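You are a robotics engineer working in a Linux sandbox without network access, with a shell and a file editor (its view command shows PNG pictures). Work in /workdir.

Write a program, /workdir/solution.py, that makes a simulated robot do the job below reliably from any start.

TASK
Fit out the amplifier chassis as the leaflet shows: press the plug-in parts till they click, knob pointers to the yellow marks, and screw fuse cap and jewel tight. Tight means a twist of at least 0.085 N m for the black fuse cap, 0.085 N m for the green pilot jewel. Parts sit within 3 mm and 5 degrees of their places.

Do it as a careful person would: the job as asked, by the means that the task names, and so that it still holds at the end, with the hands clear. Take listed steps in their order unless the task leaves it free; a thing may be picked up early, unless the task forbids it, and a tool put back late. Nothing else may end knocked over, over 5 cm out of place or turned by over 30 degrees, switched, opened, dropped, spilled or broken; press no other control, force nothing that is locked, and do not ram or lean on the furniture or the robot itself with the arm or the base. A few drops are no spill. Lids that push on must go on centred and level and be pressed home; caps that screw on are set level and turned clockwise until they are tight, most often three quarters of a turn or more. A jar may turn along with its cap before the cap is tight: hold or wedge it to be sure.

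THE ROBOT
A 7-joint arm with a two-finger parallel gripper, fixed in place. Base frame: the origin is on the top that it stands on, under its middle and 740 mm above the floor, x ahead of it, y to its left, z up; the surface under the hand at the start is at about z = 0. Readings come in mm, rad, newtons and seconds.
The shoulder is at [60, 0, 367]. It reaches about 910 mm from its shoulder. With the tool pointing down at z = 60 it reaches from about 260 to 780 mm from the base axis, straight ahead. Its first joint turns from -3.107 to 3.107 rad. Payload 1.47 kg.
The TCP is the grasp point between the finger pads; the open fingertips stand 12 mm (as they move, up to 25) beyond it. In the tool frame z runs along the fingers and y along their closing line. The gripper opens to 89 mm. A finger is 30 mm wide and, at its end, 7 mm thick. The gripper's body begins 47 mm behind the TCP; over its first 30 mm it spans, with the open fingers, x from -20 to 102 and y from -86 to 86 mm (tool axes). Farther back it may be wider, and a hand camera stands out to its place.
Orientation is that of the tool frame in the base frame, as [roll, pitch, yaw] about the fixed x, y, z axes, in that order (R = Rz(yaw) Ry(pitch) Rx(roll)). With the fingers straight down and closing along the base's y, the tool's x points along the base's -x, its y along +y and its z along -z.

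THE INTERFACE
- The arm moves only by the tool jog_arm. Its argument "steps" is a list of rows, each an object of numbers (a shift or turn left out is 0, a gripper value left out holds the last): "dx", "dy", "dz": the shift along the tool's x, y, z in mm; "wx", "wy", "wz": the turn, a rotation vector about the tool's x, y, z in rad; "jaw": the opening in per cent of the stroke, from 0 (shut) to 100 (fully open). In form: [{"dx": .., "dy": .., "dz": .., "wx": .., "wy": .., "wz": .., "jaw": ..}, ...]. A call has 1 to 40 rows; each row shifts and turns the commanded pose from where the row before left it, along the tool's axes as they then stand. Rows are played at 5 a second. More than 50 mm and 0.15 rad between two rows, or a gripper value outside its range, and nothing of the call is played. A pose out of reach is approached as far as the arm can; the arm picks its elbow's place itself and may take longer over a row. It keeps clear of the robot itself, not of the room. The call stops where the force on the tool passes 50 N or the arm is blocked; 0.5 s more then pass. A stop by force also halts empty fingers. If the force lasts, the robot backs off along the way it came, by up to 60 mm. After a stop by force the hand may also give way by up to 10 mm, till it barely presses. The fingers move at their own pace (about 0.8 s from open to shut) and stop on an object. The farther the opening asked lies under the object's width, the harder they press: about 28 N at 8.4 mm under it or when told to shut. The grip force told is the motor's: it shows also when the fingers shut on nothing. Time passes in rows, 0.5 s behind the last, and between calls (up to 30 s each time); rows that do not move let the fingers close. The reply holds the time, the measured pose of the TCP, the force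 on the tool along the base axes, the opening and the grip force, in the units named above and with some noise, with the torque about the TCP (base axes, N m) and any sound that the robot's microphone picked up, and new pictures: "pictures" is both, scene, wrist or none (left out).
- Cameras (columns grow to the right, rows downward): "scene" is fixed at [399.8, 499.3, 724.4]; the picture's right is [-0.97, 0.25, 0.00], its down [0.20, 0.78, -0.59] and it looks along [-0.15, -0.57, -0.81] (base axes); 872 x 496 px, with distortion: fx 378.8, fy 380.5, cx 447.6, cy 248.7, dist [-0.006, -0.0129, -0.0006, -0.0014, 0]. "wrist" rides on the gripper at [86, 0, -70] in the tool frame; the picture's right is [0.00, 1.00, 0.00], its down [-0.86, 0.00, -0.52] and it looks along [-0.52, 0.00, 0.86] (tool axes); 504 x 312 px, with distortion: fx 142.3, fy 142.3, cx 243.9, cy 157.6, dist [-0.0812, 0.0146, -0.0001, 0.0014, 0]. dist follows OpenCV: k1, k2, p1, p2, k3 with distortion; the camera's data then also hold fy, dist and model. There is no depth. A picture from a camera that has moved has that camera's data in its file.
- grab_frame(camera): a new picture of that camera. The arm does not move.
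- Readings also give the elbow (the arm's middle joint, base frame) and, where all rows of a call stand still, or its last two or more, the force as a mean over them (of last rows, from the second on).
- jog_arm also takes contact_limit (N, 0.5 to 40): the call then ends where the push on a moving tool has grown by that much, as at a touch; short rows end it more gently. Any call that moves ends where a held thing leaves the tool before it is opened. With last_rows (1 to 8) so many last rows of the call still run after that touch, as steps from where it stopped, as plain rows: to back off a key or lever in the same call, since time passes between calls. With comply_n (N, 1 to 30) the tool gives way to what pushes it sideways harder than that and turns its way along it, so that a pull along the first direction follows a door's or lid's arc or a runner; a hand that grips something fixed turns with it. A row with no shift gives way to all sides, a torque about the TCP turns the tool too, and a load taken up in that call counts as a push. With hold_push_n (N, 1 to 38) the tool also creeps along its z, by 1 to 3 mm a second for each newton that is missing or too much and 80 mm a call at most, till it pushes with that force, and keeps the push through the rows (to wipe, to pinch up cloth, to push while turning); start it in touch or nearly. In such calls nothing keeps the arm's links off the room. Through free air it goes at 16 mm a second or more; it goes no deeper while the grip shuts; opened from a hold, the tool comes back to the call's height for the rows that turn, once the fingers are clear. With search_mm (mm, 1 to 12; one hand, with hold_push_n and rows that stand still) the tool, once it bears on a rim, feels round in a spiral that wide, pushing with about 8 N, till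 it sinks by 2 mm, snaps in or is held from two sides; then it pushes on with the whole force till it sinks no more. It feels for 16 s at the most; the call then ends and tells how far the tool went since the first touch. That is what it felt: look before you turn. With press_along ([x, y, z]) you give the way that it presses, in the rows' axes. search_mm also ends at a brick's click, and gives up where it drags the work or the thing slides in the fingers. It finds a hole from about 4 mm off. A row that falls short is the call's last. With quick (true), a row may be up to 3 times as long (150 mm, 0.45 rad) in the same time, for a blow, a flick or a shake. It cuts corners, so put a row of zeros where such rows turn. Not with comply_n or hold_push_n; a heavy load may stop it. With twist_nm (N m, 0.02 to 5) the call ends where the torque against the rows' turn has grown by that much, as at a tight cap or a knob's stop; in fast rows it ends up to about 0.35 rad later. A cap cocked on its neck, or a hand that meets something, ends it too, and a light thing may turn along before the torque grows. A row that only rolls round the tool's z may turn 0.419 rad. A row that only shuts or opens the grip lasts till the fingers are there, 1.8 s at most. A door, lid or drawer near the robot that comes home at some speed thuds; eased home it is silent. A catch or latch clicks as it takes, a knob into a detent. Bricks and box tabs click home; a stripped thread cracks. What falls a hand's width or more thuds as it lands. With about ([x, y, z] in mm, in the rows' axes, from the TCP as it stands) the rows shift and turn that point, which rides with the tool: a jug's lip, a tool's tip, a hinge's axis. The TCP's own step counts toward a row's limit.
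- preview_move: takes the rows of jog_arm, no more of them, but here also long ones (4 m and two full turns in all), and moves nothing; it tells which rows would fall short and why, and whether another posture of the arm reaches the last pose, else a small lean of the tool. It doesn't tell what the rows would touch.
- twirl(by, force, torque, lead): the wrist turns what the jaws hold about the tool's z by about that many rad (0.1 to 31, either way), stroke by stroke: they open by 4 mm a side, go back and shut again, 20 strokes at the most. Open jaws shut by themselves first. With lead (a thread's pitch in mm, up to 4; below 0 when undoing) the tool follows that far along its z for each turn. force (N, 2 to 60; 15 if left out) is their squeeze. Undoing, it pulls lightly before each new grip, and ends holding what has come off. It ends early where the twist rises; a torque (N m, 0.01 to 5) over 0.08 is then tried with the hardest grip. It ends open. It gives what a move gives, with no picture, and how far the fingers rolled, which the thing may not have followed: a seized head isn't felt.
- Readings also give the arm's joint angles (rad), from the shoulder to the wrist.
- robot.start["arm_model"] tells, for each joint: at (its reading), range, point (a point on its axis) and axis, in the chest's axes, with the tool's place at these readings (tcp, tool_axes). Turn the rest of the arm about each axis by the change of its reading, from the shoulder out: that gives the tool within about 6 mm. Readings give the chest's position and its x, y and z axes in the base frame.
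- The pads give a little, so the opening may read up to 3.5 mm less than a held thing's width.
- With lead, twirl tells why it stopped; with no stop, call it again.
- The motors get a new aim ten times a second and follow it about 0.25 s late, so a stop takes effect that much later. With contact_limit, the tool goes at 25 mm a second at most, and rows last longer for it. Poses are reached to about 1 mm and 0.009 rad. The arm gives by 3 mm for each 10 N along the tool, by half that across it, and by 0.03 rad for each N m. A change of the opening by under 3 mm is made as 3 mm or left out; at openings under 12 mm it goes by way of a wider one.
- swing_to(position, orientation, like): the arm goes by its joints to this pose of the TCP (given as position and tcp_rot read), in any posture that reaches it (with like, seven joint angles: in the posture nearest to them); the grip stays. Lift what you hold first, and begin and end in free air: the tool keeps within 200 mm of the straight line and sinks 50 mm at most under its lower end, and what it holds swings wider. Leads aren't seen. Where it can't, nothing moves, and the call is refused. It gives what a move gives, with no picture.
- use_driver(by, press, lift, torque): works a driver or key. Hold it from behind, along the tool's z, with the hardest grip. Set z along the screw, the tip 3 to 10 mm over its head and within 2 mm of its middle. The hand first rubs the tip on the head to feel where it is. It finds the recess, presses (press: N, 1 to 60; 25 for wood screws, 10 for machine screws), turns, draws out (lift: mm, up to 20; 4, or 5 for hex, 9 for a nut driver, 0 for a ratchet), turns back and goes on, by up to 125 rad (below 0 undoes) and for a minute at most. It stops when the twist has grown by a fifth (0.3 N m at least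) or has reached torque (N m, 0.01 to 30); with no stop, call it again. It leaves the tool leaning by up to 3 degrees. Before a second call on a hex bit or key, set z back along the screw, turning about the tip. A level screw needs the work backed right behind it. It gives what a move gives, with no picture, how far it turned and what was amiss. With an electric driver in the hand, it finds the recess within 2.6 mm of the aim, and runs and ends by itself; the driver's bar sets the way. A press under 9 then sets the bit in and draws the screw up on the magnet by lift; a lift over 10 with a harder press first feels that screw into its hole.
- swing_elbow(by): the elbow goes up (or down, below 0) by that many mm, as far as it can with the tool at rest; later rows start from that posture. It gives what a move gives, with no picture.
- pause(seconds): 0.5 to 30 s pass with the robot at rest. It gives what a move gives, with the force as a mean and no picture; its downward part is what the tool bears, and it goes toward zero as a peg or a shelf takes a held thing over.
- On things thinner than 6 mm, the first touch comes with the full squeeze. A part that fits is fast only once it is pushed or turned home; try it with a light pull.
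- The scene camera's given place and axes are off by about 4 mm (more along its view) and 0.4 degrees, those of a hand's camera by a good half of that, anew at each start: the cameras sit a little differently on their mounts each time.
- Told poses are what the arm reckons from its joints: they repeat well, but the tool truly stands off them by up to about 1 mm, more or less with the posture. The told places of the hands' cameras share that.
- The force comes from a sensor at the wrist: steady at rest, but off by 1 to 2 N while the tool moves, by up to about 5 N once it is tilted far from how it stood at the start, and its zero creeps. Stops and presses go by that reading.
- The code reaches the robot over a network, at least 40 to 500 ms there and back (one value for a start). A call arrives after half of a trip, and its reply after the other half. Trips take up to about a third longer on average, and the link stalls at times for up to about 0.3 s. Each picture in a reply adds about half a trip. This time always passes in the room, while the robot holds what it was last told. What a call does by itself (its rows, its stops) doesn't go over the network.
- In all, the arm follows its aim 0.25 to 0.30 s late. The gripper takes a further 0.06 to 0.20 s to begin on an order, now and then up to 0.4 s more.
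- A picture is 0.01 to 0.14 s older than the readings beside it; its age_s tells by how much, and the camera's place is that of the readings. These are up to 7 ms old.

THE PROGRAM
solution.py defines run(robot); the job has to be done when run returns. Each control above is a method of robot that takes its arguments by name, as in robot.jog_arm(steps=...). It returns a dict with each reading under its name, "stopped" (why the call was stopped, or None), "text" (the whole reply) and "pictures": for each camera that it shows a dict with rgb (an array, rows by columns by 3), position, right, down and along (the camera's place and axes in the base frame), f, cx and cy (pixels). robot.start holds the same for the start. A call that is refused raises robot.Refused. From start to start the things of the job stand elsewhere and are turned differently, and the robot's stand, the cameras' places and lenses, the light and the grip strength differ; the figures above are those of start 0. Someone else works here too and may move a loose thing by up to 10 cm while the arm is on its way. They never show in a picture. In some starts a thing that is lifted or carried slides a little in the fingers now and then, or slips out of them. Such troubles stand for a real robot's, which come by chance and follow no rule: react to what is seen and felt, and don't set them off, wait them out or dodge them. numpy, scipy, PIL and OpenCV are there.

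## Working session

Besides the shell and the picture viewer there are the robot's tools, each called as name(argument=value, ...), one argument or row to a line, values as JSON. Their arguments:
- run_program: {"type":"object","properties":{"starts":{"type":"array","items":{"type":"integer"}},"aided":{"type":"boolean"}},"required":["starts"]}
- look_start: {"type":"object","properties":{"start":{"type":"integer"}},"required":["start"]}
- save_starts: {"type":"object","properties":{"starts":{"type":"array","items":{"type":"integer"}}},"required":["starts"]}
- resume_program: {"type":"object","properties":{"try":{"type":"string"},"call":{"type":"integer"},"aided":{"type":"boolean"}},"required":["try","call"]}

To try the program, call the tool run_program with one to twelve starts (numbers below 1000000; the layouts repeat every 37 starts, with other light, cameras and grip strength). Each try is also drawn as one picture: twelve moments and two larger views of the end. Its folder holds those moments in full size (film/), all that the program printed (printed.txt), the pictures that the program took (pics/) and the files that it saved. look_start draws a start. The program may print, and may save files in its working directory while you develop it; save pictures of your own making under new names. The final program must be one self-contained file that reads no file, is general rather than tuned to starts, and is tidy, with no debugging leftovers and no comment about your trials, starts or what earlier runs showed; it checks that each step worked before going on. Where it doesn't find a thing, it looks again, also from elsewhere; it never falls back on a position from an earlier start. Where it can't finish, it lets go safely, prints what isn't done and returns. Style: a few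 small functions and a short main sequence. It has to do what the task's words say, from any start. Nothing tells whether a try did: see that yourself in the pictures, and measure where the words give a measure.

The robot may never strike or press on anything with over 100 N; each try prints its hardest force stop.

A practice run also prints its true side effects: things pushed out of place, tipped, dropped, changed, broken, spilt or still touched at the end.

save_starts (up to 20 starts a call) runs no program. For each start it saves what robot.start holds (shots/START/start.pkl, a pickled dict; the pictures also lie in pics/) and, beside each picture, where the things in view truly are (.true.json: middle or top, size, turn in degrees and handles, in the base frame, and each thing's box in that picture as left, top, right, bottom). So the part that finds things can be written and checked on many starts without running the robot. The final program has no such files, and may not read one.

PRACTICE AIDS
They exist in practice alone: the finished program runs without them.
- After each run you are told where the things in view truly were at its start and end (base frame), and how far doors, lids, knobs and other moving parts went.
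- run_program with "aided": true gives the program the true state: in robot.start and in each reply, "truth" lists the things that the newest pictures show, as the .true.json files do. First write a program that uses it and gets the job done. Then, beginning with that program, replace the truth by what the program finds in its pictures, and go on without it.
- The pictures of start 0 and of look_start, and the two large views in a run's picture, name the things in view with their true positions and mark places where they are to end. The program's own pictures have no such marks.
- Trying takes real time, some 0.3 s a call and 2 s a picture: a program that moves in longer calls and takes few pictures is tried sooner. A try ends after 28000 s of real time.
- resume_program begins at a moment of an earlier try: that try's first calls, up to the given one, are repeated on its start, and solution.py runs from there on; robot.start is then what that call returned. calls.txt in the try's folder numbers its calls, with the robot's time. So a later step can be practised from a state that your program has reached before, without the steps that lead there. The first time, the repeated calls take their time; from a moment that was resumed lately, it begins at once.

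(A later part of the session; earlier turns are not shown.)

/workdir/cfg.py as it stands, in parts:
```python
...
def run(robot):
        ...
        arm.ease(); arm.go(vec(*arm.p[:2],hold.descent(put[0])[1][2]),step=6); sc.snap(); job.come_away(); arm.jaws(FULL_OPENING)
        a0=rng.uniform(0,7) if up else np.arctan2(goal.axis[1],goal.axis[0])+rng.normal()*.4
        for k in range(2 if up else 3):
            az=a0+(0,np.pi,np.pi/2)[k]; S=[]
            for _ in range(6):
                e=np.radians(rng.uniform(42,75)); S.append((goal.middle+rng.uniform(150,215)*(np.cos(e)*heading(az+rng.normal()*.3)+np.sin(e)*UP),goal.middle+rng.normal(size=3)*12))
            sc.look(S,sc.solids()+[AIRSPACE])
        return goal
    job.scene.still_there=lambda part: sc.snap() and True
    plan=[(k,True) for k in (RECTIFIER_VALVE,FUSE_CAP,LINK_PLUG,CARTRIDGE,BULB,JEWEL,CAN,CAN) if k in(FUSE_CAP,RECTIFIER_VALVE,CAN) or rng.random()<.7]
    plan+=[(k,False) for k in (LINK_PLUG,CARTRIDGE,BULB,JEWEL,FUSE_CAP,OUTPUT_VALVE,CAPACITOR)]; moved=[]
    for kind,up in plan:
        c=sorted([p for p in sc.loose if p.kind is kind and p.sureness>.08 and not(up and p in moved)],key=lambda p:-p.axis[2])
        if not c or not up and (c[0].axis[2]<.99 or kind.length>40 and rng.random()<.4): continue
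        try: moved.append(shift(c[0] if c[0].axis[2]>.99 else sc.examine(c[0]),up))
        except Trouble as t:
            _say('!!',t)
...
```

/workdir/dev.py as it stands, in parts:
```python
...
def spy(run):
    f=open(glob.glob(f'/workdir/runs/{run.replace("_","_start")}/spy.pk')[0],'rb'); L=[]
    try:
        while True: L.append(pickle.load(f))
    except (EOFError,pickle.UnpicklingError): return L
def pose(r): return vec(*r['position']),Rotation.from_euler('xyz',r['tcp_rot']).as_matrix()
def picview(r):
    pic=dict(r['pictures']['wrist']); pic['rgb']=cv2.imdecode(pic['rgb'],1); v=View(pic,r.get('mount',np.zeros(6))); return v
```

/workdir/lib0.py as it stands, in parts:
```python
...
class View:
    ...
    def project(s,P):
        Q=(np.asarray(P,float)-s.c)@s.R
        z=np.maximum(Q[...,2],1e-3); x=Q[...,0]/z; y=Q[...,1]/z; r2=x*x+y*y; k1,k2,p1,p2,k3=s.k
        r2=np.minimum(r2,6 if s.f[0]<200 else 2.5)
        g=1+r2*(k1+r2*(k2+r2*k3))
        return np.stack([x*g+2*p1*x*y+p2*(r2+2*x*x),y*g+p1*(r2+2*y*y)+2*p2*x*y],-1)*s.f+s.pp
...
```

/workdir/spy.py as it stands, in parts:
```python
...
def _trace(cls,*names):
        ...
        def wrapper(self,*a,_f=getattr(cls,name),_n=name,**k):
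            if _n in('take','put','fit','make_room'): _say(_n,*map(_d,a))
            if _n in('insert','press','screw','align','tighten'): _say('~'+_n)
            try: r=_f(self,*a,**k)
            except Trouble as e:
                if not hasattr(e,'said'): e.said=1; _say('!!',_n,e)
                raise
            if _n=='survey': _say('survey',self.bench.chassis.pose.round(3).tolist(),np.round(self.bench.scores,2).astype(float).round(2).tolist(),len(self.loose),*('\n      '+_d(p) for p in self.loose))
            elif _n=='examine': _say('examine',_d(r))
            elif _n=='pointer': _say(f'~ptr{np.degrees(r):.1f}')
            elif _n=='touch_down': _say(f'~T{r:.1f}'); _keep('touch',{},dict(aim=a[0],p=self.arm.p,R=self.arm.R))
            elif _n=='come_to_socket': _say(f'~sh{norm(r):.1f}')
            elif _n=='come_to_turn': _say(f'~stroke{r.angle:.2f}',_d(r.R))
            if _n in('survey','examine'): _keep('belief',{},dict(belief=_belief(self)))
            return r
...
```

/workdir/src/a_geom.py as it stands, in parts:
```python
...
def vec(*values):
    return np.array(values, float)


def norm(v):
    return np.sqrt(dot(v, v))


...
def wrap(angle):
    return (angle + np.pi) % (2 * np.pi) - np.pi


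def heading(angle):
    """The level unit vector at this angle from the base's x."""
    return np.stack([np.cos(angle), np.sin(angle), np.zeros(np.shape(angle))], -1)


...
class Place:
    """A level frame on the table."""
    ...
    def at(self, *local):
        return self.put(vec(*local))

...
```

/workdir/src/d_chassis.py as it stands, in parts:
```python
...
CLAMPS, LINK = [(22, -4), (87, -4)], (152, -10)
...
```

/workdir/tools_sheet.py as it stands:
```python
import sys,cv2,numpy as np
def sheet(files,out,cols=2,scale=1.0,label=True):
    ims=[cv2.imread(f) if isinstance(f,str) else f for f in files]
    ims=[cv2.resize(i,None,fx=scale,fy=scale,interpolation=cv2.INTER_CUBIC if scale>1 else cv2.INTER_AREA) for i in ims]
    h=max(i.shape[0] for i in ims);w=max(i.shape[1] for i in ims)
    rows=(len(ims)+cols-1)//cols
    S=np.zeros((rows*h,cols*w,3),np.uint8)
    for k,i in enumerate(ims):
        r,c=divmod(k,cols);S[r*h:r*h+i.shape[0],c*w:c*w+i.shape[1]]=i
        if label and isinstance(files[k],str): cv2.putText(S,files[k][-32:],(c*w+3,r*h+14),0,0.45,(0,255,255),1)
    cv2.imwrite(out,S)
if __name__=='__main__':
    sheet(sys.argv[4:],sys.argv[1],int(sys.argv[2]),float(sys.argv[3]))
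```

```bash
cd /workdir; ls runs | tail -40 | tr '\n' ' '; cat tr.sh; ./tr.sh runs/031_start77/trace.txt 220 | head -150
```

```text
030_start24 030_start3 030_start4 030_start5 030_start7 031_start74 031_start75 031_start76 031_start77 031_start78 031_start79 031_start81 031_start82 031_start83 031_start84 031_start85 032_start100 032_start101 032_start102 032_start103 032_start104 032_start105 032_start106 032_start107 032_start108 032_start109 032_start110 032_start111 033_start123 033_start124 033_start125 033_start126 033_start127 033_start128 033_start129 033_start130 033_start131 033_start132 033_start133 033_start146 #!/bin/bash
grep -v '^      <' $1 | python3 -c "
import sys,re
out=''
for l in sys.stdin:
    l=re.sub(r'\s+',' ',l.rstrip()); m=re.match(r'\[\d+\] ~ ?(.*)',l.replace('REFUSED swing_to','~R'))
    out+=' '+m[1] if m else '\n'+l[:${2:-200}]
print(out)"

[0] fit [output valve (-68, 65)]
[53] survey [344.44, -109.003, 3.958] [0.93, 0.85, 0.45] 20
[60] examine <output valve [ 177.9 -361.2 52.5] up s0.61 v1.3>
[60] take <output valve [ 177.9 -361.2 52.5] up s0.61 v1.3> (lean -0 w31.4 o44 s0.0 h55 r0.9) [ 177.9 -361.2 85.6] tilt0 insert sh0.3 T10.1 search 3 [ 0.2 -0.6 -4.1] -0.4/13 -0.7/18 snap -4.3/17
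[82] fit [output valve (-3, 65)]
[89] examine <output valve [ 216.9 -323. 52.5] up s0.64 v1.9>
[89] take <output valve [ 216.9 -323. 52.5] up s0.64 v1.9> (lean -0 w31.4 o44 s0.0 h55 r0.9) [ 216.9 -323. 85.6] tilt0 insert sh0.4 T9.4 search 3 [ 1.3 3.4 -3.5] -0.2/8 -0.3/13(d1.6) -1.1/17(d2.2) snap -4.4/17(d2.5)
[112] fit [rectifier valve (64, 65)]
[119] examine <rectifier valve [ 136.6 -402.9 55.5] up s0.66 v1.5>
[119] take <rectifier valve [ 136.6 -402.9 55.5] up s0.66 v1.5> (lean -0 w37.3 o49 s0.0 h54 r1.1) [ 136.6 -402.9 84.1] tilt0 insert sh0.5 T9.7 search 3 [ 2.5 1.3 -4.4] -0.3/16 snap -3.3/15
[143] fit [capacitor (22, -4)]
[149] examine <capacitor [ 77.2 -450.8 31. ] up s0.79 v2.1>
[149] take <capacitor [ 77.2 -450.8 31. ] up s0.79 v2.1> (lean -0 w30.0 o42 s0.0 h38 r0.9) [ 77.2 -450.8 62.7] tilt0 insert sh0.4 T0.9 0.1/8 0.0/12 press T0.5 0.3/6 0.3/11 0.3/17
[180] fit [capacitor (87, -4)]
[186] examine <capacitor [ 172.6 -263.2 49. ] up s0.71 v2.0>
[186] take <capacitor [ 172.6 -263.2 49. ] up s0.71 v2.0> (lean -0 w30.0 o42 s0.0 h38 r0.9) [ 172.6 -263.2 80.7] tilt0 insert sh0.7 T12.4 search 3 [ -1. 0.3 -11.7] 0.2/6 0.1/13 press T0.3 0.2/7 0.2/13 0.2/16
[217] fit [preamp valve (-155, -2)]
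[223] examine <preamp valve [610.5 162.1 40.5] up s0.50 v1.8>
[223] take <preamp valve [610.5 162.1 40.5] up s0.50 v1.8> (lean -0 w21.0 o33 s0.0 h24 r0.7) [610.5 162.1 60. ] tilt0 retreat insert sh0.2 T7.6 search 3 [ 0.3 0.4 -2.3] snap -2.4/12
[245] fit [preamp valve (-100, -2)]
[250] examine <preamp valve [529.7 81.1 40.5] up s0.48 v1.3>
[250] take <preamp valve [529.7 81.1 40.5] up s0.48 v1.3> (lean -0 w21.0 o33 s0.0 h24 r0.7) [529.7 81.1 60. ] tilt0 insert R R sh0.0 T7.5 search 3 [ 0.8 0.3 -2.6] snap -2.7/8
[275] fit [preamp valve (-45, -2)]
[282] examine <preamp valve [570. 121.1 40.5] up s0.47 v1.5>
[282] take <preamp valve [570. 121.1 40.5] up s0.47 v1.5> (lean -0 w21.0 o33 s0.0 h24 r0.8) [570. 121.1 60. ] tilt0 insert sh0.8 T8.0 search 3 [-0.4 1.8 -1.5] -0.1/10 -0.6/12 snap -3.7/11
[304] fit [screening can (-155, -2)]
[310] examine <screening can [576.8 31.5 50. ] up s0.81 v2.2>
[310] take <screening can [576.8 31.5 50. ] up s0.81 v2.2> (lean -0 w28.8 o41 s0.0 h40 r1.4) [576.8 31.5 82.7] tilt0 insert sh0.4 T2.1 -0.1/8 press T1.8 1.6/7 1.4/12 1.2/20 snap 0.4/25
[341] fit [screening can (-100, -2)]
[347] examine <screening can [592.7 79.5 32.4] [0.84, -0.54, 0.0] s0.77 v2.5>
[347] take <screening can [592.7 79.5 32.4] [0.84, -0.54, 0.0] s0.77 v2.5> (lean -47 w28.8 o41 s0.0 h22 r0.8) [598.2 75.9 50.5] tilt43
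[356] put <screening can [ 37.6 -479.3 32. ] up s1.00 v0.0> (lean -47 w28.8 o41 s0.0 h22 r0.8) [ 22.1 -470.4 39.6] tilt45 T-2.2
[370] examine <screening can [ 35.5 -477.4 32. ] up s0.09 v2.2>
[370] take <screening can [ 35.5 -477.4 32. ] up s0.09 v2.2> (lean -0 w28.8 o41 s0.0 h40 r1.4) [ 35.5 -477.4 64.7] tilt0 insert sh0.5 T1.8 -0.1/6 -0.1/9 press T2.1 1.9/6 1.6/14 1.4/19 1.2/25 snap 0.2/31
[402] fit [screening can (-45, -2)]
[408] examine <screening can [670.9 174.9 14.4] [0.9, -0.44, 0.0] s0.70 v2.5>
[408] take <screening can [670.9 174.9 14.4] [0.9, -0.44, 0.0] s0.70 v2.5> (lean -90 w64.0 o78 send h0 r1.3) [677.1 187.6 36. ] tilt15
[417] put <screening can [ 37.6 -479.3 14.4] [-0.0, -1.0, 0.0] s1.00 v0.0> (lean -90 w64.0 o78 send h0 r1.3) [ 45.6 -479.3 38.9] tilt0 T0.4
[430] examine <screening can [ 38.1 -477.6 14.4] [-0.01, -1.0, 0.0] s0.73 v2.8>
[430] take <screening can [ 38.1 -477.6 14.4] [-0.01, -1.0, 0.0] s0.73 v2.8> (lean 54 w28.8 o41 s-2.5 h27 r0.6) [ 38.1 -487. 31.9] tilt36
[440] put <screening can [ 37.6 -479.3 32. ] up s1.00 v0.0> (lean 54 w28.8 o41 s-2.5 h27 r0.6) [ 52.7 -470.6 41.4] tilt54 T-2.0
[452] !! examine the screening can is not where it was seen
[503] survey [344.602, -108.63, 3.959] [0.94, 0.94, 0.51] 10
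[510] !! examine the screening can is not where it was seen
[562] survey [344.553, -108.597, 3.959] [0.95, 0.93, 0.44] 8
[562] !! fetch no screening can is to be seen
[614] survey [344.044, -109.082, 3.958] [0.95, 0.94, 0.47] 10
[622] !! examine the screening can is not where it was seen
[674] survey [344.377, -109.001, 3.958] [0.95, 0.94, 0.48] 8
[674] !! fetch no screening can is to be seen
[674] fit [link plug (152, -10)]
[682] examine <link plug [ 129.2 -233.8 23.5] up s0.75 v2.1>
[682] take <link plug [ 129.2 -233.8 23.5] up s0.75 v2.1> (lean -0 w24.0 o36 s0.0 h13 r1.4) [ 129.2 -233.8 48.9] tilt0 insert sh0.0 T7.1 search 3 [ 0. 1.7 -2.5] -0.1/5 -0.2/13 -0.6/18 snap -3.5/13
[707] fit [fuse (152, -70)]
[713] examine <fuse [ 88.2 -190.9 21. ] up s0.13 v0.5>
[713] take <fuse [ 88.2 -190.9 21. ] up s0.13 v0.5> (lean -0 w6.4 o18 s0.0 h24 r1.8) [ 88.2 -190.9 53.2] tilt0 insert sh0.0 T18.1 search 3 [ -0.4 0.2 -16.7] press T0.8 0.3/7 0.2/15
[741] fit [fuse cap (152, -70)]
[748] examine <fuse cap [ -20.2 -359.1 10.3] [0.9, -0.44, 0.0] s0.72 v2.6>
[748] take <fuse cap [ -20.2 -359.1 10.3] [0.9, -0.44, 0.0] s0.72 v2.6> (lean -33 w20.6 o33 s-5.0 h11 r1.5) [ -3.7 -367.1 28.9] tilt57
[758] put <fuse cap [ 37.7 -479.4 14. ] up s1.00 v0.0> (lean -33 w20.6 o33 s-5.0 h11 r1.5) [ 19.1 -479.4 32.4] tilt33
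[762] !! put the arm fell short
[770] put <fuse cap [ -20.2 -359.1 10.3] [0.9, -0.44, 0.0] s0.72 v2.6> (lean -33 w20.6 o33 s-5.0 h11 r1.5) [ -3.7 -367.1 28.9] tilt57 T1.1
[785] examine <fuse cap [ -10.1 -361.6 10.3] [0.88, -0.47, 0.0] s0.69 v2.5>
[785] take <fuse cap [ -10.1 -361.6 10.3] [0.88, -0.47, 0.0] s0.69 v2.5> (lean 54 w20.6 o33 s0.0 h14 r1.5) [ 2.8 -368.6 30.5] tilt36
[797] put <fuse cap [ -19.8 -453. 14. ] up s1.00 v0.0> (lean 54 w20.6 o33 s0.0 h14 r1.5) [ -0.5 -453. 30.6] tilt50 R T31.0
[802] !! put something is in the way on the table
[805] put <fuse cap [ -10.1 -361.6 10.3] [0.88, -0.47, 0.0] s0.69 v2.5> (lean 54 w20.6 o33 s0.0 h14 r1.5) [ 2.8 -368.6 30.5] tilt36 R T-0.6
[819] examine <fuse cap [ -9.4 -362. 10.3] [0.87, -0.49, 0.0] s0.69 v2.9>
[819] take <fuse cap [ -9.4 -362. 10.3] [0.87, -0.49, 0.0] s0.69 v2.9> (lean 54 w20.6 o33 s0.0 h14 r1.5) [ 3.4 -369.2 30.5] tilt36
[829] put <fuse cap [ 81.4 -520.5 14. ] up s1.00 v0.0> (lean 54 w20.6 o33 s0.0 h14 r1.5) [ 62.2 -520.5 30.6] tilt50 T26.3
[832] !! put something is in the way on the table
[835] put <fuse cap [ -9.4 -362. 10.3] [0.87, -0.49, 0.0] s0.69 v2.9> (lean 54 w20.6 o33 s0.0 h14 r1.5) [ 3.4 -369.2 30.5] tilt36 T-0.3
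[889] survey [344.591, -108.85, 3.959] [0.94, 0.94, 0.52] 8
[897] examine <fuse cap [ -8.9 -362.4 10.3] [0.88, -0.48, 0.0] s0.70 v3.1>
[897] take <fuse cap [ -8.9 -362.4 10.3] [0.88, -0.48, 0.0] s0.70 v3.1> (lean 54 w20.6 o33 s0.0 h14 r1.5) [ 4. -369.4 30.5] tilt36
[907] put <fuse cap [-107. -370.7 14. ] up s1.00 v0.0> (lean 54 w20.6 o33 s0.0 h14 r1.5) [ -90.3 -380.3 30.6] tilt50 T-1.2
[920] examine <fuse cap [-107.3 -370.8 14. ] up s0.66 v0.8>
[920] take <fuse cap [-107.3 -370.8 14. ] up s0.66 v0.8> (lean -0 w20.6 o33 s0.0 h12 r1.4) [-107.3 -370.8 37. ] tilt0 insert R sh0.0 T8.2 search 3 [ 0.4 1.6 -4.9] screw sh0.5 stroke-2.00 tilt0 F6 F4 F7 F4 F3 F4 F5 F4 F4 F2 STOP tighten 7 3 5 6 6 9 10 11 9 10 10 12 10 12 9 11 6 12 10 17 T0.3
[1028] fit [pilot bulb (85, -70)]
[1034] !! examine the pilot bulb is not where it was seen
[1085] survey [344.367, -109.009, 3.958] [0.95, 0.94, 0.47] 6
[1092] examine <pilot bulb [ 47.8 -231.2 18. ] up s0.11 v2.4>
[1092] take <pilot bulb [ 47.8 -231.2 18. ] up s0.11 v2.4> (lean -0 w10.7 o23 s0.0 h16 r3.2) [ 47.8 -231.2 46.9] tilt0 insert sh0.5 T11.8 search 3 [ 1.9 -0.9 -11. ] snap
[1110] fit [jewel (85, -70)]
[1116] examine <jewel [ 7.8 -271.2 32.5] up s0.72 v1.7>
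[1116] take <jewel [ 7.8 -271.2 32.5] up s0.72 v1.7> (lean -0 w24.8 o37 s0.0 h10 r1.7) [ 7.8 -271.2 52.9] tilt0 insert sh0.0 T5.6 search 3 [ 0.3 0.8 -0.6] T8.6 search 3 [ 3.1 0.6 -2.6] T7.9 search 3 [ 0.3 -1.2 0.1] T10.3 search 3 [-0.2 2.5 -2.2]
[1144] ## stopped in row 4: the held thing left the tool; the commanded pose is now the measured one [ 236.3 -123.5 113.8]
[1144] !! insert the arm stopped in row 4: the held thing left the tool; the commanded pose is now the measured one
[1162] !! examine the jewel is not where it was seen retreat
[1212] survey [344.057, -109.161, 3.958] [0.95, 0.95, 0.48] 4
[1212] !! fetch no jewel is to be seen
[1264] survey [344.101, -109.277, 3.957] [0.95, 0.95, 0.44] 4
[1315] survey [343.942, -109.087, 3.957] [0.95, 0.93, 0.46] 4
[1315] !! fetch no jewel is to be seen
[1372] survey [344.313, -109.122, 3.958] [0.95, 0.95, 0.43] 5
[1380] !! examine the jewel is not where it was seen
[1380] fit [knob (-155, -70)]
[1387] examine <knob [487.1 124.7 27.5] up s0.67 v1.7>
[1387] take <knob [487.1 124.7 27.5] up s0.67 v1.7> (lean -0 w22.5 o40 s0.0 h6 r1.1) [487.1 124.7 49. ] tilt0 insert sh0.9 T15.2 search 3 [ 0.6 -1. -0.5] align sh0.9 stroke2.00 tilt0 ptr-31.0 F6 ptr3.3 F7 ptr0.3 press T2.1 1.8/6 1.6/11 1.1/18 snap 0.4/24
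[1437] fit [knob (-100, -70)]
[1443] examine <knob [567.4 204.8 27.5] up s0.59 v2.0>
[1443] take <knob [567.4 204.8 27.5] up s0.59 v2.0> (lean -0 w22.5 o40 s0.0 h6 r1.1) [567.4 204.8 49. ] tilt0
[1447] !! take the knob has moved
[1455] examine <knob [528.2 309.3 9.5] up s0.64 v2.3>
[1455] take <knob [528.2 309.3 9.5] up s0.64 v2.3> (lean -0 w22.5 o40 s0.0 h6 r1.1) [528.2 309.3 31. ] tilt0 insert sh0.7 T14.4 search 3 [ 0.3 -0.3 -10.8] align sh0.7 stroke2.00 tilt0 ptr80.3 F8 ptr-5.3 F2 ptr2.1 F2 ptr0.4 press T1.9 1.6/6 1.4/13 1.3/20 snap 0.2/25
[1509] fit [knob (-45, -70)]
[1515] examine <knob [396.4 240.4 9.5] up s0.55 v1.9>
[1515] take <knob [396.4 240.4 9.5] up s0.55 v1.9> (lean -0 w22.5 o40 s0.0 h6 r1.1) [396.4 240.4 31. ] tilt0 insert R R sh0.5 T14.0 search 3 [ 0.6 -0.4 0.2] align sh0.5 stroke2.00 tilt0 ptr52.7 F5 ptr2.3 F2 ptr0.9 press T2.3 2.2/5 2.0/11 1.8/16 1.5/26 1.4/32 snap 0.4/33
[1571] fit [knob (10, -70)]
[1584] examine <knob [516.4 182.8 27.5] up s0.59 v2.0>
[1584] take <knob [516.4 182.8 27.5] up s0.59 v2.0> (lean -0 w22.5 o40 s0.0 h6 r1.1) [516.4 182.8 49. ] tilt0 insert R R sh0.6 T14.5 search 3 [ -0.1 -1. -11.4] align sh0.0 stroke2.00 tilt0 ptr134.3 F7 ptr18.3 F3 ptr1.2 press T2.3 2.1/6 1.9/13 1.6/20 1.5/27 1.3/33 snap 0.3/37
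[1640] end 58 min, cpu 199 s, rss 322 MB
```

```bash
cd /workdir; export OMP_NUM_THREADS=1 OPENBLAS_NUM_THREADS=1; cat t17.py; python3 t17.py 2>&1 | tail -15; cat t19.py; cat ed.py; tail -2 runs/031_start77/calls.txt | cut -c1-200; for s in 74 75 76 78 79 81 82 83 84 85; do ./tr.sh runs/031_start$s/trace.txt 60 | grep -E "search.*search" | sed -e 's/ <\([a-z ]*\).*insert/ \1/' | cut -c1-330 | sed "s/^/$s /"; done
```

```text
from dev import *
for f in sorted(glob.glob('runs/031*/spy.pk')):
    run=f.split('/')[1].replace('_start','_'); L=spy(run); hist={}
    for n,name,a,r in L:
        if name=='grab_frame' and r['belief'][2] is not None:
            ch=Place(*r['belief'][2])
            for t in r['truth']:
                if tkind(t) is KNOB:
                    x=ch.take(vec(*t['centre']))
                    for i,s in enumerate(SHAFTS):
                        if norm(x[:2]-s)<4 and x[2]<70:
                            e=(int(x[2]),round(np.degrees(wrap(np.radians(t['yaw'])-ch.pose[2])))); h=hist.setdefault(i,[])
                            if not h or h[-1]!=e: h.append(e)
    print(run,hist)
031_74 {0: [(66, 25), (66, 0), (66, -1), (66, 1), (66, 4), (65, 4)], 1: [(66, 54), (66, 3), (66, -2), (65, -2)], 2: [(66, -90), (66, 0), (65, 0)]}
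031_75 {0: [(66, -78), (66, 1), (65, 1)], 1: [(66, -60), (66, 0), (65, 0)], 3: [(66, -25), (66, -1)]}
031_76 {0: [(66, -160), (66, -44), (66, 4), (66, 1), (66, -3), (65, -3)], 1: [(66, 81), (66, -3), (66, 1), (65, 1)], 2: [(66, -51), (66, 2), (66, -1), (65, -1)], 3: [(66, -78), (66, -1)]}
031_77 {0: [(66, 30), (66, -4), (66, 0), (65, 0)], 1: [(66, -79), (66, 4), (66, -2), (66, 0), (65, 0)], 3: [(66, -134), (66, -19), (66, -2)]}
031_78 {0: [(66, -41), (66, 2), (65, 2)], 1: [(66, -112), (66, -1), (65, -1)], 2: [(66, 162), (66, 39), (66, 0), (65, 0)], 3: [(66, 149), (66, 35), (66, 1), (66, -1), (66, 1)]}
031_79 {0: [(66, -21), (66, 1), (65, 1)], 1: [(66, -162), (66, -45), (66, -1), (65, -1)], 2: [(65, 1)], 3: [(65, -124), (65, -9), (65, 0)]}
031_81 {0: [(66, -21), (66, 0), (65, 0)], 1: [(66, 55), (66, -3), (66, 2), (66, 0), (65, 0)], 2: [(66, -91), (66, 4), (66, 1), (66, -2), (65, -1)], 3: [(66, -125), (66, -10), (66, 0)]}
031_82 {0: [(66, -2), (66, 0), (65, 0), (65, 1)], 1: [(66, 108), (66, -4), (66, 2), (66, 0), (65, 0), (65, 1)], 2: [(65, 14), (65, 15)], 3: [(66, -93), (66, 5), (66, -5), (66, 1)]}
031_83 {}
031_84 {0: [(65, 13)], 1: [(66, 70), (66, 1)]}
031_85 {0: [(66, 68), (66, 3), (65, 3)], 1: [(66, -168), (66, -53), (66, -1), (65, -1)], 2: [(66, -31), (66, 0), (65, 0)], 3: [(66, 138), (66, 22), (66, 1), (66, 3), (66, -1)]}
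from dev import *
S=pickle.load(open('data/knobs.pk','rb'))
def est(view,top,r0=2.5,r1=8.5,side=1.5,pen=0,mode=0,shift=2.5):
    red=view.rgb[...,0].astype(np.float32)
    if mode>=2: red=view.rgb.astype(np.float32).sum(-1)
    def darkness(lines):
        along,across=heading(lines[...,0]),heading(lines[...,0]+np.pi/2)
        points=(top+lines[...,1:]*across)[...,None,:]+np.linspace(r0,r1,17)[:,None]*along[...,None,:]
        f=lambda o:view.pick(red,points+o*across[...,None,:])
        if mode%2==0: left,line,right=f(-side),f(0),f(side); d=1-line/np.maximum(np.minimum(left,right),1)
        else: line=(f(-.45)+f(0)+f(.45))/3; d=1-line/np.maximum((f(-side)+f(side))/2,1)
        return d.clip(-.2).mean(-1)*(1-pen*lines[...,1]**2)
    lines=grid(np.radians(np.arange(0,360,3)),np.arange(-shift,shift+.1,.25))
    best,c=climb(darkness,lines[[darkness(lines).argmax()]],vec(.04,.2)); return best[0,0],best[0,1],c[0]
V=[]
for s in S: v=View.__new__(View); v.__dict__.update(s[6]); V.append(v)
grp=np.array([s[2][:5]+str(int(s[5])) for s in S])
for kw in [{},dict(mode=1),dict(mode=1,r0=1.2,r1=9.3),dict(mode=3,r0=1.2,r1=9.3),dict(mode=1,r0=1.2,r1=9.3,side=1.9),dict(mode=1,r0=1.2,r1=9.3,pen=.02),dict(mode=1,r0=1.2,r1=9.3,pen=.06),dict(mode=1,r0=.5,r1=9.8,pen=.02),dict(r0=1.2,r1=9.3,pen=.03)]:
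    R=np.array([est(v,s[3],**kw) for v,s in zip(V,S)]); e=np.degrees(wrap(R[:,0]-np.pi/2-np.radians([s[4] for s in S])))
    print(kw)
    for g in ('point1','come_1','still0','look0'):
        x=e[grp==g]; ok=np.abs(x)<15; print(f'   {g} n{len(x)} bad{(~ok).sum()} mean {x[ok].mean():.1f} sd {x[ok].std():.2f} max {np.abs(x[ok]).max():.1f} off {R[grp==g,1][ok].std():.2f} cmin {R[grp==g,2][ok].min():.2f}',end=';')
    print()
def sub(f,a,b):
    f='src/'+f if not f.startswith(('src/','/')) and f[1]=='_' else f
    s=open(f).read(); assert s.count(a)==1,(f,a,s.count(a)); open(f,'w').write(s.replace(a,b))
def between(f,a,b,new):
    f='src/'+f if not f.startswith(('src/','/')) and f[1]=='_' else f
    s=open(f).read(); i=s.index(a); j=s.index(b,i) if b else len(s); open(f,'w').write(s[:i]+new+s[j:])
1630 3214.2 s jog_arm
1631 3215.9 s jog_arm
78 [743] take link plug  sh0.0 T8.6 search 3 [ 1.5 0.2 -0.4] T8.4 search 3 [ 3.5 -2.7 -1.7] T7.7 search 3 [ 5. 0.7 -1.5] 0.0/15(d1.9) -0.1/24(d2.4) -0.3/24(d2.8) T7.9 search 3 [ 9.3 -2.2 -3. ] -0.3/7 -0.4/14 -0.4/23 -0.5/26 T5.8 0.0/8 0.0/17 -1.5/18 -1.5/26
78 [827] take link plug  R R sh0.8 T7.7 search 3 [ 0.1 1.6 -0.3] T8.7 search 3 [3.6 5. 0.2] T7.7 search 3 [-0.3 -1.7 -0.3] T8.3 search 3 [-3.1 1.6 0.7] T8.4 search 3 [ 1.8 -0.3 -0.4]
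78 [893] take link plug  R R sh0.0 T7.7 search 3 [-8.8 -2.7 -0.2] T8.2 search 3 [-2.6 -2.2 -0.3] T7.2 search 3 [-4.4 1.5 0. ] T7.7 search 3 [-2.5 -5.5 -1.2] T8.1 search 3 [-0.7 2.6 -1.9] 0.0/8 0.1/16 0.0/24 -0.6/27(d1.5)
83 [58] take output valve  sh0.3 T20.6 search 3 [ 0.2 1.6 -4.6] T20.5 search 3 [-0.2 -2. -4.5] T22.6 search 3 [-1.2 -3.5 -7.3] T20.4 search 3 [ 0.6 -2.8 -4.4] T21.2 search 3 [ 0.3 -4.3 -7. ]
83 [95] put <output valve [382.7 -73.7 52.5] up s0.47 v1.5> (le T21.7 search 3 [ 0.1 -2.5 -11.3] T21.5 search 3 [ -1.4 -0.1 -11.3] T21.6 search 3 [ -3.3 0.8 -11. ] T21.9 search 3 [ -4.1 1.3 -11.7] T21.5 search 3 [-2. 2.3 -0.6]
83 [1470] take fuse cap  R R sh0.0 T13.4 search 3 [-2.5 -0.3 -5.5] T13.8 search 3 [-3.1 -3.2 -6.1] T13.4 search 3 [-2. 1.9 -5.7] T8.0 search 3 [ 0. -0.2 -0.1] T13.8 search 3 [-4.9 -0.5 -5.5]
83 [1948] take jewel  R R R sh0.1 T6.1 search 3 [-1.1 -0.5 0.1] T6.3 search 3 [ 0.4 -0.1 -0.4] T19.9 search 3 [-1.5 -2.1 -2.3] T9.6 search 3 [-2.3 0.2 -2.4] T10.0 search 3 [-0.2 -0.5 -0.8]
84 [1459] take jewel  R R sh0.6 T5.7 search 3 [-0.1 0. -0.7] T8.3 search 3 [ 0.7 -2.1 -2. ] T8.8 search 3 [ 0.5 2.8 -1.9] T17.5 search 3 [ 3.1 0.2 -2.1] T8.8 search 3 [-0.4 0. -0.4]
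```

```bash
cd /workdir; export OMP_NUM_THREADS=1 OPENBLAS_NUM_THREADS=1; cat calls.py; ./tr.sh runs/031_start78/trace.txt 200 | grep -A14 "fit .link" | cut -c1-420; python3 calls.py 031_78 743 790 | cut -c1-220
```

```text
from dev import *
L=spy(sys.argv[1]); a,b=int(sys.argv[2]),int(sys.argv[3])
for i,n,g,r in L:
    if a<=i<=b and n not in('touch','belief'):
        if 'position' not in r: print(i,n,r.get('refused','')[:30],np.round(g.get('position',0)),np.round(g.get('like',0),2)); continue
        p,R=pose(r); print(i,n[:5],len(g.get('steps',[])) or '',*[f'{k[:5]}={v}' for k,v in g.items() if k in('contact_limit','hold_push_n','search_mm','twist_nm')],p,f'tilt{np.degrees(np.arccos(-R[2,2])):.0f} yaw{np.degrees(np.arctan2(R[1,0],R[0,0])):.0f}','F',r['contact_force'],'op',r['opening'],(r.get('stopped') or '')[:60].replace('the force on the tool changed by as much as was asked','touch'),r.get('heard',''),*([np.round(r['joint angles'],2),np.round(g['like'],2) if np.abs(np.array(g['like'])-r['joint angles']).max()>.1 else ''] if n=='swing_to' else []))
[736] fit [link plug (152, -10)]
[743] examine <link plug [257.6 25.2 23.5] up s0.73 v1.5>
[743] take <link plug [257.6 25.2 23.5] up s0.73 v1.5> (lean -0 w24.0 o36 s0.0 h13 r1.4) [257.6 25.2 48.9] tilt0 insert sh0.0 T8.6 search 3 [ 1.5 0.2 -0.4] T8.4 search 3 [ 3.5 -2.7 -1.7] T7.7 search 3 [ 5. 0.7 -1.5] 0.0/15(d1.9) -0.1/24(d2.4) -0.3/24(d2.8) T7.9 search 3 [ 9.3 -2.2 -3. ] -0.3/7 -0.4/14 -0.4/23 -0.5/26 T5.8 0.0/8 0.0/17 -1.5/18 -1.5/26
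[786] !! insert the link plug doesn't enter its socket
[790] put <link plug [257.6 25.2 23.5] up s0.73 v1.5> (lean -0 w24.0 o36 s0.0 h13 r1.4) [257.6 25.2 48.9] tilt0 T4.0
[804] examine <link plug [256.8 20.8 29.1] [0.22, 0.66, 0.72] s0.67 v0.7>
[804] take <link plug [256.8 20.8 29.1] [0.22, 0.66, 0.72] s0.67 v0.7> (lean -25 w24.0 o36 s-2.5 h12 r0.9) [258.8 26.9 54.4] tilt19
[814] put <link plug [ 240.4 -220.8 12.5] up s1.00 v0.0> (lean -25 w24.0 o36 s-2.5 h12 r0.9) [ 229.1 -227.3 35.1] tilt25 T-3.1
[827] examine <link plug [ 242.2 -222.1 12.5] up s0.78 v1.0>
[827] take <link plug [ 242.2 -222.1 12.5] up s0.78 v1.0> (lean -0 w24.0 o36 s0.0 h13 r1.4) [ 242.2 -222.1 37.9] tilt0 insert R R sh0.8 T7.7 search 3 [ 0.1 1.6 -0.3] T8.7 search 3 [3.6 5. 0.2] T7.7 search 3 [-0.3 -1.7 -0.3] T8.3 search 3 [-3.1 1.6 0.7] T8.4 search 3 [ 1.8 -0.3 -0.4]
[864] !! insert the link plug doesn't enter its socket
[867] put <link plug [ 242.2 -222.1 12.5] up s0.78 v1.0> (lean -0 w24.0 o36 s0.0 h13 r1.4) [ 242.2 -222.1 37.9] tilt0 T2.8
[893] examine <link plug [ 237.5 -227.9 12.5] up s0.78 v1.0>
[893] take <link plug [ 237.5 -227.9 12.5] up s0.78 v1.0> (lean -0 w24.0 o36 s0.0 h13 r1.4) [ 237.5 -227.9 37.9] tilt0 insert R R sh0.0 T7.7 search 3 [-8.8 -2.7 -0.2] T8.2 search 3 [-2.6 -2.2 -0.3] T7.2 search 3 [-4.4 1.5 0. ] T7.7 search 3 [-2.5 -5.5 -1.2] T8.1 search 3 [-0.7 2.6 -1.9] 0.0/8 0.1/16 0.0/24 -0.6/27(d1.5)
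[935] !! insert the link plug doesn't enter its socket
743 grab_frame  0 0
744 jog_a 1 [262.2 -10.2 158. ] tilt26 yaw-91 F [2.1, 0.2, -2.0] op 35.6  
745 swing  [258.   25.4 235.1] tilt0 yaw-94 F [0.2, -0.8, 0.0] op 35.6   [ 1.79 -1.09 -1.06  2.74  2.22 -1.31 -0.07] 
746 jog_a 6 [257.5  24.6  91.2] tilt0 yaw-94 F [0.2, -0.7, 0.1] op 35.6  
747 grab_frame  0 0
748 jog_a 6 conta=5 [257.7  24.5  66.8] tilt0 yaw-94 F [0.3, -0.8, 0.1] op 35.6  
749 jog_a 9 conta=5 [258.5  25.8  48.7] tilt0 yaw-94 F [0.6, -0.8, 0.0] op 35.6  
750 jog_a 1 [258.5  25.8  48.8] tilt0 yaw-94 F [0.5, -0.8, 0.1] op 23.7  
751 jog_a 9 [258.   25.5  90.9] tilt0 yaw-94 F [0.4, -0.8, -0.2] op 23.7  
752 jog_a 6 [257.2  25.7 235.4] tilt0 yaw-94 F [0.3, -0.7, 0.0] op 23.7  
753 swing  [260.2 127.3 234.9] tilt0 yaw-30 F [0.1, -0.4, -0.1] op 23.7   [ 2.16 -0.73 -1.17  2.56  2.37 -1.06 -1.07] 
754 jog_a 5 [259.1 127.5 133.2] tilt0 yaw-30 F [0.5, -0.7, 0.1] op 23.7  
755 grab_frame  0 0
756 jog_a 2 [259.4 126.4 131.9] tilt0 yaw-30 F [0.3, -0.5, -0.1] op 23.7  
757 jog_a 31 conta=2.5 [259.9 127.7  99. ] tilt0 yaw-30 F [0.1, 0.2, 0.2] op 23.7 stopped in row 24: the force on the tool changed by as much  
758 jog_a 8 searc=3 hold_=11 [261.4 127.8  97.8] tilt1 yaw-30 F [-0.4, -0.7, 2.0] op 23.1 stopped in row 8: it sank and bears again, or is held from t 
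759 jog_a 4 [261.7 127.6 112.2] tilt0 yaw-30 F [0.5, -0.7, 0.2] op 23.1  
760 jog_a 2 [258.  129.5 112.1] tilt0 yaw-30 F [0.5, -0.4, 0.0] op 23.1  
761 jog_a 18 conta=2.5 [258.2 130.1  98.8] tilt0 yaw-30 F [0.8, -0.4, 0.3] op 23.1 stopped in row 12: the force on the tool changed by as much  
762 jog_a 8 searc=3 hold_=11 [261.8 127.6  97.3] tilt1 yaw-30 F [2.4, -1.5, 1.6] op 23.1 stopped in row 8: it sank and bears again, or is held from t 
763 jog_a 4 [261.5 127.7 111.5] tilt0 yaw-30 F [0.4, -0.6, -0.2] op 23.1  
764 jog_a 2 [260.5 125.2 112.4] tilt0 yaw-30 F [0.3, -0.9, -0.4] op 23.1  
765 jog_a 18 conta=2.5 [261.4 126.7  98.1] tilt1 yaw-30 F [1.3, 1.9, 1.0] op 23.1 stopped in row 13: the force on the tool changed by as much  
766 jog_a 8 searc=3 hold_=11 [266.3 127.2  95.7] tilt4 yaw-29 F [-1.4, -5.6, 8.0] op 23.1  
767 jog_a 3 [265.3 125.6  95.7] tilt2 yaw-30 F [-0.9, -5.0, 14.7] op 23.1  
768 jog_a 3 [265.3 125.   95.6] tilt1 yaw-30 F [-0.8, -3.3, 24.1] op 23.1  
769 jog_a 3 [265.1 124.7  95.4] tilt0 yaw-30 F [-1.1, -4.2, 24.6] op 23.1  
770 jog_a 3 [265.2 124.5  95.8] tilt0 yaw-30 F [-0.2, 1.4, 1.9] op 23.1  
771 jog_a 4 [265.1 123.4 111.7] tilt0 yaw-30 F [0.2, -0.6, 0.1] op 23.1  
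772 jog_a 2 [257.2 125.7 111.7] tilt0 yaw-30 F [0.3, -0.9, 0.4] op 23.1  
773 jog_a 17 conta=2.5 [257.5 126.3  98.3] tilt0 yaw-30 F [0.5, -0.8, 0.5] op 23.1 stopped in row 11: the force on the tool changed by as much  
774 jog_a 8 searc=3 hold_=11 [266.6 124.6  95.2] tilt1 yaw-32 F [0.7, -1.7, 2.3] op 23.7 stopped in row 8: it sank and bears again, or is held from t 
775 jog_a 3 [266.6 124.2  94.9] tilt0 yaw-31 F [1.5, -1.8, 6.7] op 23.7  
776 jog_a 3 [266.7 123.6  94.8] tilt0 yaw-30 F [0.0, -1.1, 13.6] op 23.7  
777 jog_a 3 [266.6 123.8  94.8] tilt0 yaw-30 F [1.2, -3.7, 23.2] op 23.7  
778 jog_a 3 [266.7 123.7  94.7] tilt0 yaw-30 F [-0.5, -0.4, 26.4] op 23.7  
779 jog_a 3 [267.1 123.7  95.8] tilt0 yaw-30 F [0.7, -0.8, -0.1] op 23.7  
780 jog_a 4 [266.9 122.9 112.1] tilt0 yaw-30 F [0.3, -0.9, 0.2] op 23.7  
781 jog_a 2 [262.3 128.7 111.8] tilt0 yaw-30 F [0.4, -0.9, 0.2] op 23.7  
782 jog_a 17 conta=2.5 [261.8 128.3  96.2] tilt0 yaw-30 F [0.2, -0.7, 0.1] op 23.7 stopped in row 12: the force on the tool changed by as much  
783 jog_a 3 [261.8 128.3  96.2] tilt0 yaw-30 F [-0.4, -1.7, 7.6] op 23.7  
784 jog_a 3 [261.7 128.3  96.2] tilt0 yaw-30 F [1.9, -2.8, 16.9] op 23.7  
785 jog_a 3 [262.5 127.1  94.7] tilt0 yaw-30 F [1.6, -1.7, 18.2] op 23.7  
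786 jog_a 3 [262.4 127.   94.7] tilt0 yaw-30 F [2.4, -2.7, 26.5] op 23.7  
787 jog_a 3 [262.5 126.2  95.2] tilt0 yaw-30 F [0.4, -0.7, 0.7] op 23.7  
788 jog_a 3 [262.5 126.1  95.2] tilt0 yaw-30 F [0.5, -0.4, 0.5] op 23.7  
789 jog_a 8 [263.4 125.9 132.2] tilt0 yaw-30 F [0.6, -0.7, 0.0] op 23.7  
790 jog_a 5 [259.  127.6 235.9] tilt0 yaw-30 F [0.5, -0.9, 0.2] op 23.7  
```

```bash
cd /workdir; export OMP_NUM_THREADS=1 OPENBLAS_NUM_THREADS=1; for s in 74 75 76 77 78 79 81 82 83 84 85; do ./tr.sh runs/031_start$s/trace.txt 45 | grep -E "take <link" | cut -c1-260 | sed "s/^/$s /"; done; cat > t20.py <<'E'
from dev import *
L=spy('031_78'); ims=[]
for n,name,a,r in L:
    if name=='grab_frame' and 736<n<940 and r['why'][0] in('come_to_socket','still_there'):
        v=picview(r); ch=Place(*r['belief'][2]); p,R=pose(r)
        im=cv2.resize(v.rgb[...,::-1],None,fx=4,fy=4,interpolation=cv2.INTER_CUBIC)
        c=(v.project(p+R@vec(0,0,35))+.5)*4
        if r['why'][0]=='come_to_socket':
            for q in v.project(ch.at(*LINK,60)+7.5*heading(np.arange(12)*np.pi/6)): cv2.circle(im,tuple(np.int32((q+.5)*4).tolist()),1,(0,255,0),-1)
        x,y=np.int32(c); im=im[max(y-250,0):y+150,x-200:x+200].copy(); cv2.putText(im,str(n),(5,15),0,.5,(0,255,255)); ims.append(im)
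        print(n,[(t['name'],t['centre'],t.get('yaw')) for t in r['truth'] if 'link' in t['name'] or 'chassis' in t['name']],ch.pose)
cv2.imwrite('v/a.png',tile(ims,4))
E
python3 t20.py
```

```text
74 [792] take <link plug [ 201.1 -162.2 23.5] up insert sh0.6 T6.5 search 3 [-3.2 1. -3. ] -0.1/8 -0.2/18 -2.3/16(d1.5) snap -3.8/20(d1.6)
75 [750] take <link plug [ 255.9 -174.3 23.5] up insert sh0.0 T6.0 -0.2/10 -1.2/16 -1.9/21 -2.1/24 snap -4.7/17
76 [1087] take <link plug [ 129.7 -232.6 23.5] u insert sh0.0 T7.6 search 3 [-0.3 0. -5. ] snap
77 [682] take <link plug [ 129.2 -233.8 23.5] up insert sh0.0 T7.1 search 3 [ 0. 1.7 -2.5] -0.1/5 -0.2/13 -0.6/18 snap -3.5/13
78 [743] take <link plug [257.6 25.2 23.5] up s0 insert sh0.0 T8.6 search 3 [ 1.5 0.2 -0.4] T8.4 search 3 [ 3.5 -2.7 -1.7] T7.7 search 3 [ 5. 0.7 -1.5] 0.0/15(d1.9) -0.1/24(d2.4) -0.3/24(d2.8) T7.9 search 3 [ 9.3 -2.2 -3. ] -0.3/7 -0.4/14 -0.4/23 -0.5/26 T5.8 0.0
78 [804] take <link plug [256.8 20.8 29.1] [0.22
78 [827] take <link plug [ 242.2 -222.1 12.5] up insert R R sh0.8 T7.7 search 3 [ 0.1 1.6 -0.3] T8.7 search 3 [3.6 5. 0.2] T7.7 search 3 [-0.3 -1.7 -0.3] T8.3 search 3 [-3.1 1.6 0.7] T8.4 search 3 [ 1.8 -0.3 -0.4]
78 [893] take <link plug [ 237.5 -227.9 12.5] up insert R R sh0.0 T7.7 search 3 [-8.8 -2.7 -0.2] T8.2 search 3 [-2.6 -2.2 -0.3] T7.2 search 3 [-4.4 1.5 0. ] T7.7 search 3 [-2.5 -5.5 -1.2] T8.1 search 3 [-0.7 2.6 -1.9] 0.0/8 0.1/16 0.0/24 -0.6/27(d1.5)
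78 [1005] take <link plug [ 227.3 -231.8 12. ] [
79 [1307] take <link plug [256.5 -72.1 23.5] up  insert sh0.0 T7.0 search 3 [-2.3 -2.8 -3.7] -0.1/9 -0.4/17 snap -3.3/12
81 [1259] take <link plug [257.1 27.7 23.5] up s insert sh0.0 T7.2 search 3 [-2.2 -0.8 -3.9] -0.2/7 -0.4/13 snap -3.1/11
82 [579] take <link plug [ 256.4 -173.3 23.5] up insert sh1.0 T7.7 search 3 [-2.6 0.2 -3.7] 0.2/7 0.1/15(d1.7) -0.7/20(d2.2) snap -3.4/14(d1.9)
83 [1305] take <link plug [255.6 -73.7 23.5] up  insert sh0.0 T6.4 search 3 [-0.2 0.1 -3.9] snap
84 [723] take <link plug [258.5 -73.6 23.5] up s insert sh0.0 T7.2 search 3 [-2.8 -0.7 -1.8] -0.1/9 -0.9/15 -1.8/21 snap -4.3/16
85 [632] take <link plug [256.7 -23.8 23.5] up s retreat
85 [644] take <link plug [256.3 -23.9 23.5] up s insert sh0.6 T6.1 search 3 [-0.4 -0.7 0. ] -0.1/8 -0.5/15 -1.6/20 -2.5/26 press T4.2 4.1/8 3.9/15 3.6/23 snap 0.6/20Traceback (most recent call last):
  File "/workdir/t20.py", line 5, in <module>
    v=picview(r); ch=Place(*r['belief'][2]); p,R=pose(r)
                                                 ~~~~^^^
  File "/workdir/dev.py", line 68, in pose
    def pose(r): return vec(*r['position']),Rotation.from_euler('xyz',r['tcp_rot']).as_matrix()
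                             ~^^^^^^^^^^^^
KeyError: 'position'
```

```bash
cd /workdir; export OMP_NUM_THREADS=1 OPENBLAS_NUM_THREADS=1; cat > t20.py <<'E'
from dev import *
ims=[]
for run in '031_78','031_77','031_79','031_85','031_82':
  L=spy(run)
  for n,name,a,r in L:
    if 'position' in r: p,R=pose(r)
    if name=='grab_frame' and r['why'][0]=='come_to_socket':
        ch=Place(*r['belief'][2])
        if norm((ch.at(*LINK,0)-p)[:2])>10 or r['why'][1]!='insert': continue
        v=picview(r)
        im=cv2.resize(v.rgb[...,::-1],None,fx=4,fy=4,interpolation=cv2.INTER_CUBIC)
        c=(v.project(p+R@vec(0,0,35))+.5)*4
        for q in v.project(ch.at(*LINK,60)+7.5*heading(np.arange(12)*np.pi/6)): cv2.circle(im,tuple(np.int32((q+.5)*4).tolist()),1,(0,255,0),-1)
        x,y=np.int32(c); im=im[max(y-200,0):y+200,x-200:x+200].copy(); cv2.putText(im,run+' '+str(n),(5,15),0,.5,(0,255,255)); ims.append(im)
        print(run,n,[(t['name'],t['centre'],t.get('yaw')) for t in r['truth'] if 'link' in t['name'] or 'chassis' in t['name']],ch.pose,np.degrees(ch.pose[2]),'roll',np.degrees(wrap(np.arctan2(R[1,0],R[0,0])-ch.pose[2])))
cv2.imwrite('v/a.png',tile(ims,4))
E
python3 t20.py; grep -i link runs/031_start78/*.txt | grep -v trace | cut -c1-300 | head
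```

```text
runs/031_start78/printed.txt:Trouble with the link plug: the link plug doesn't enter its socket.
runs/031_start78/printed.txt:Trouble with the link plug: the link plug doesn't enter its socket.
runs/031_start78/printed.txt:Trouble with the link plug: the link plug doesn't enter its socket.
runs/031_start78/printed.txt:Trouble with the link plug: the arm the held thing left the tool; the commanded pose is now the measured one.
runs/031_start78/printed.txt:Trouble with the link plug: the link plug is not where it was seen.Traceback (most recent call last):
  File "/workdir/t20.py", line 16, in <module>
    cv2.imwrite('v/a.png',tile(ims,4))
                          ~~~~^^^^^^^
  File "/workdir/tools_sheet.py", line 5, in sheet
    h=max(i.shape[0] for i in ims);w=max(i.shape[1] for i in ims)
ValueError: max() iterable argument is empty
```

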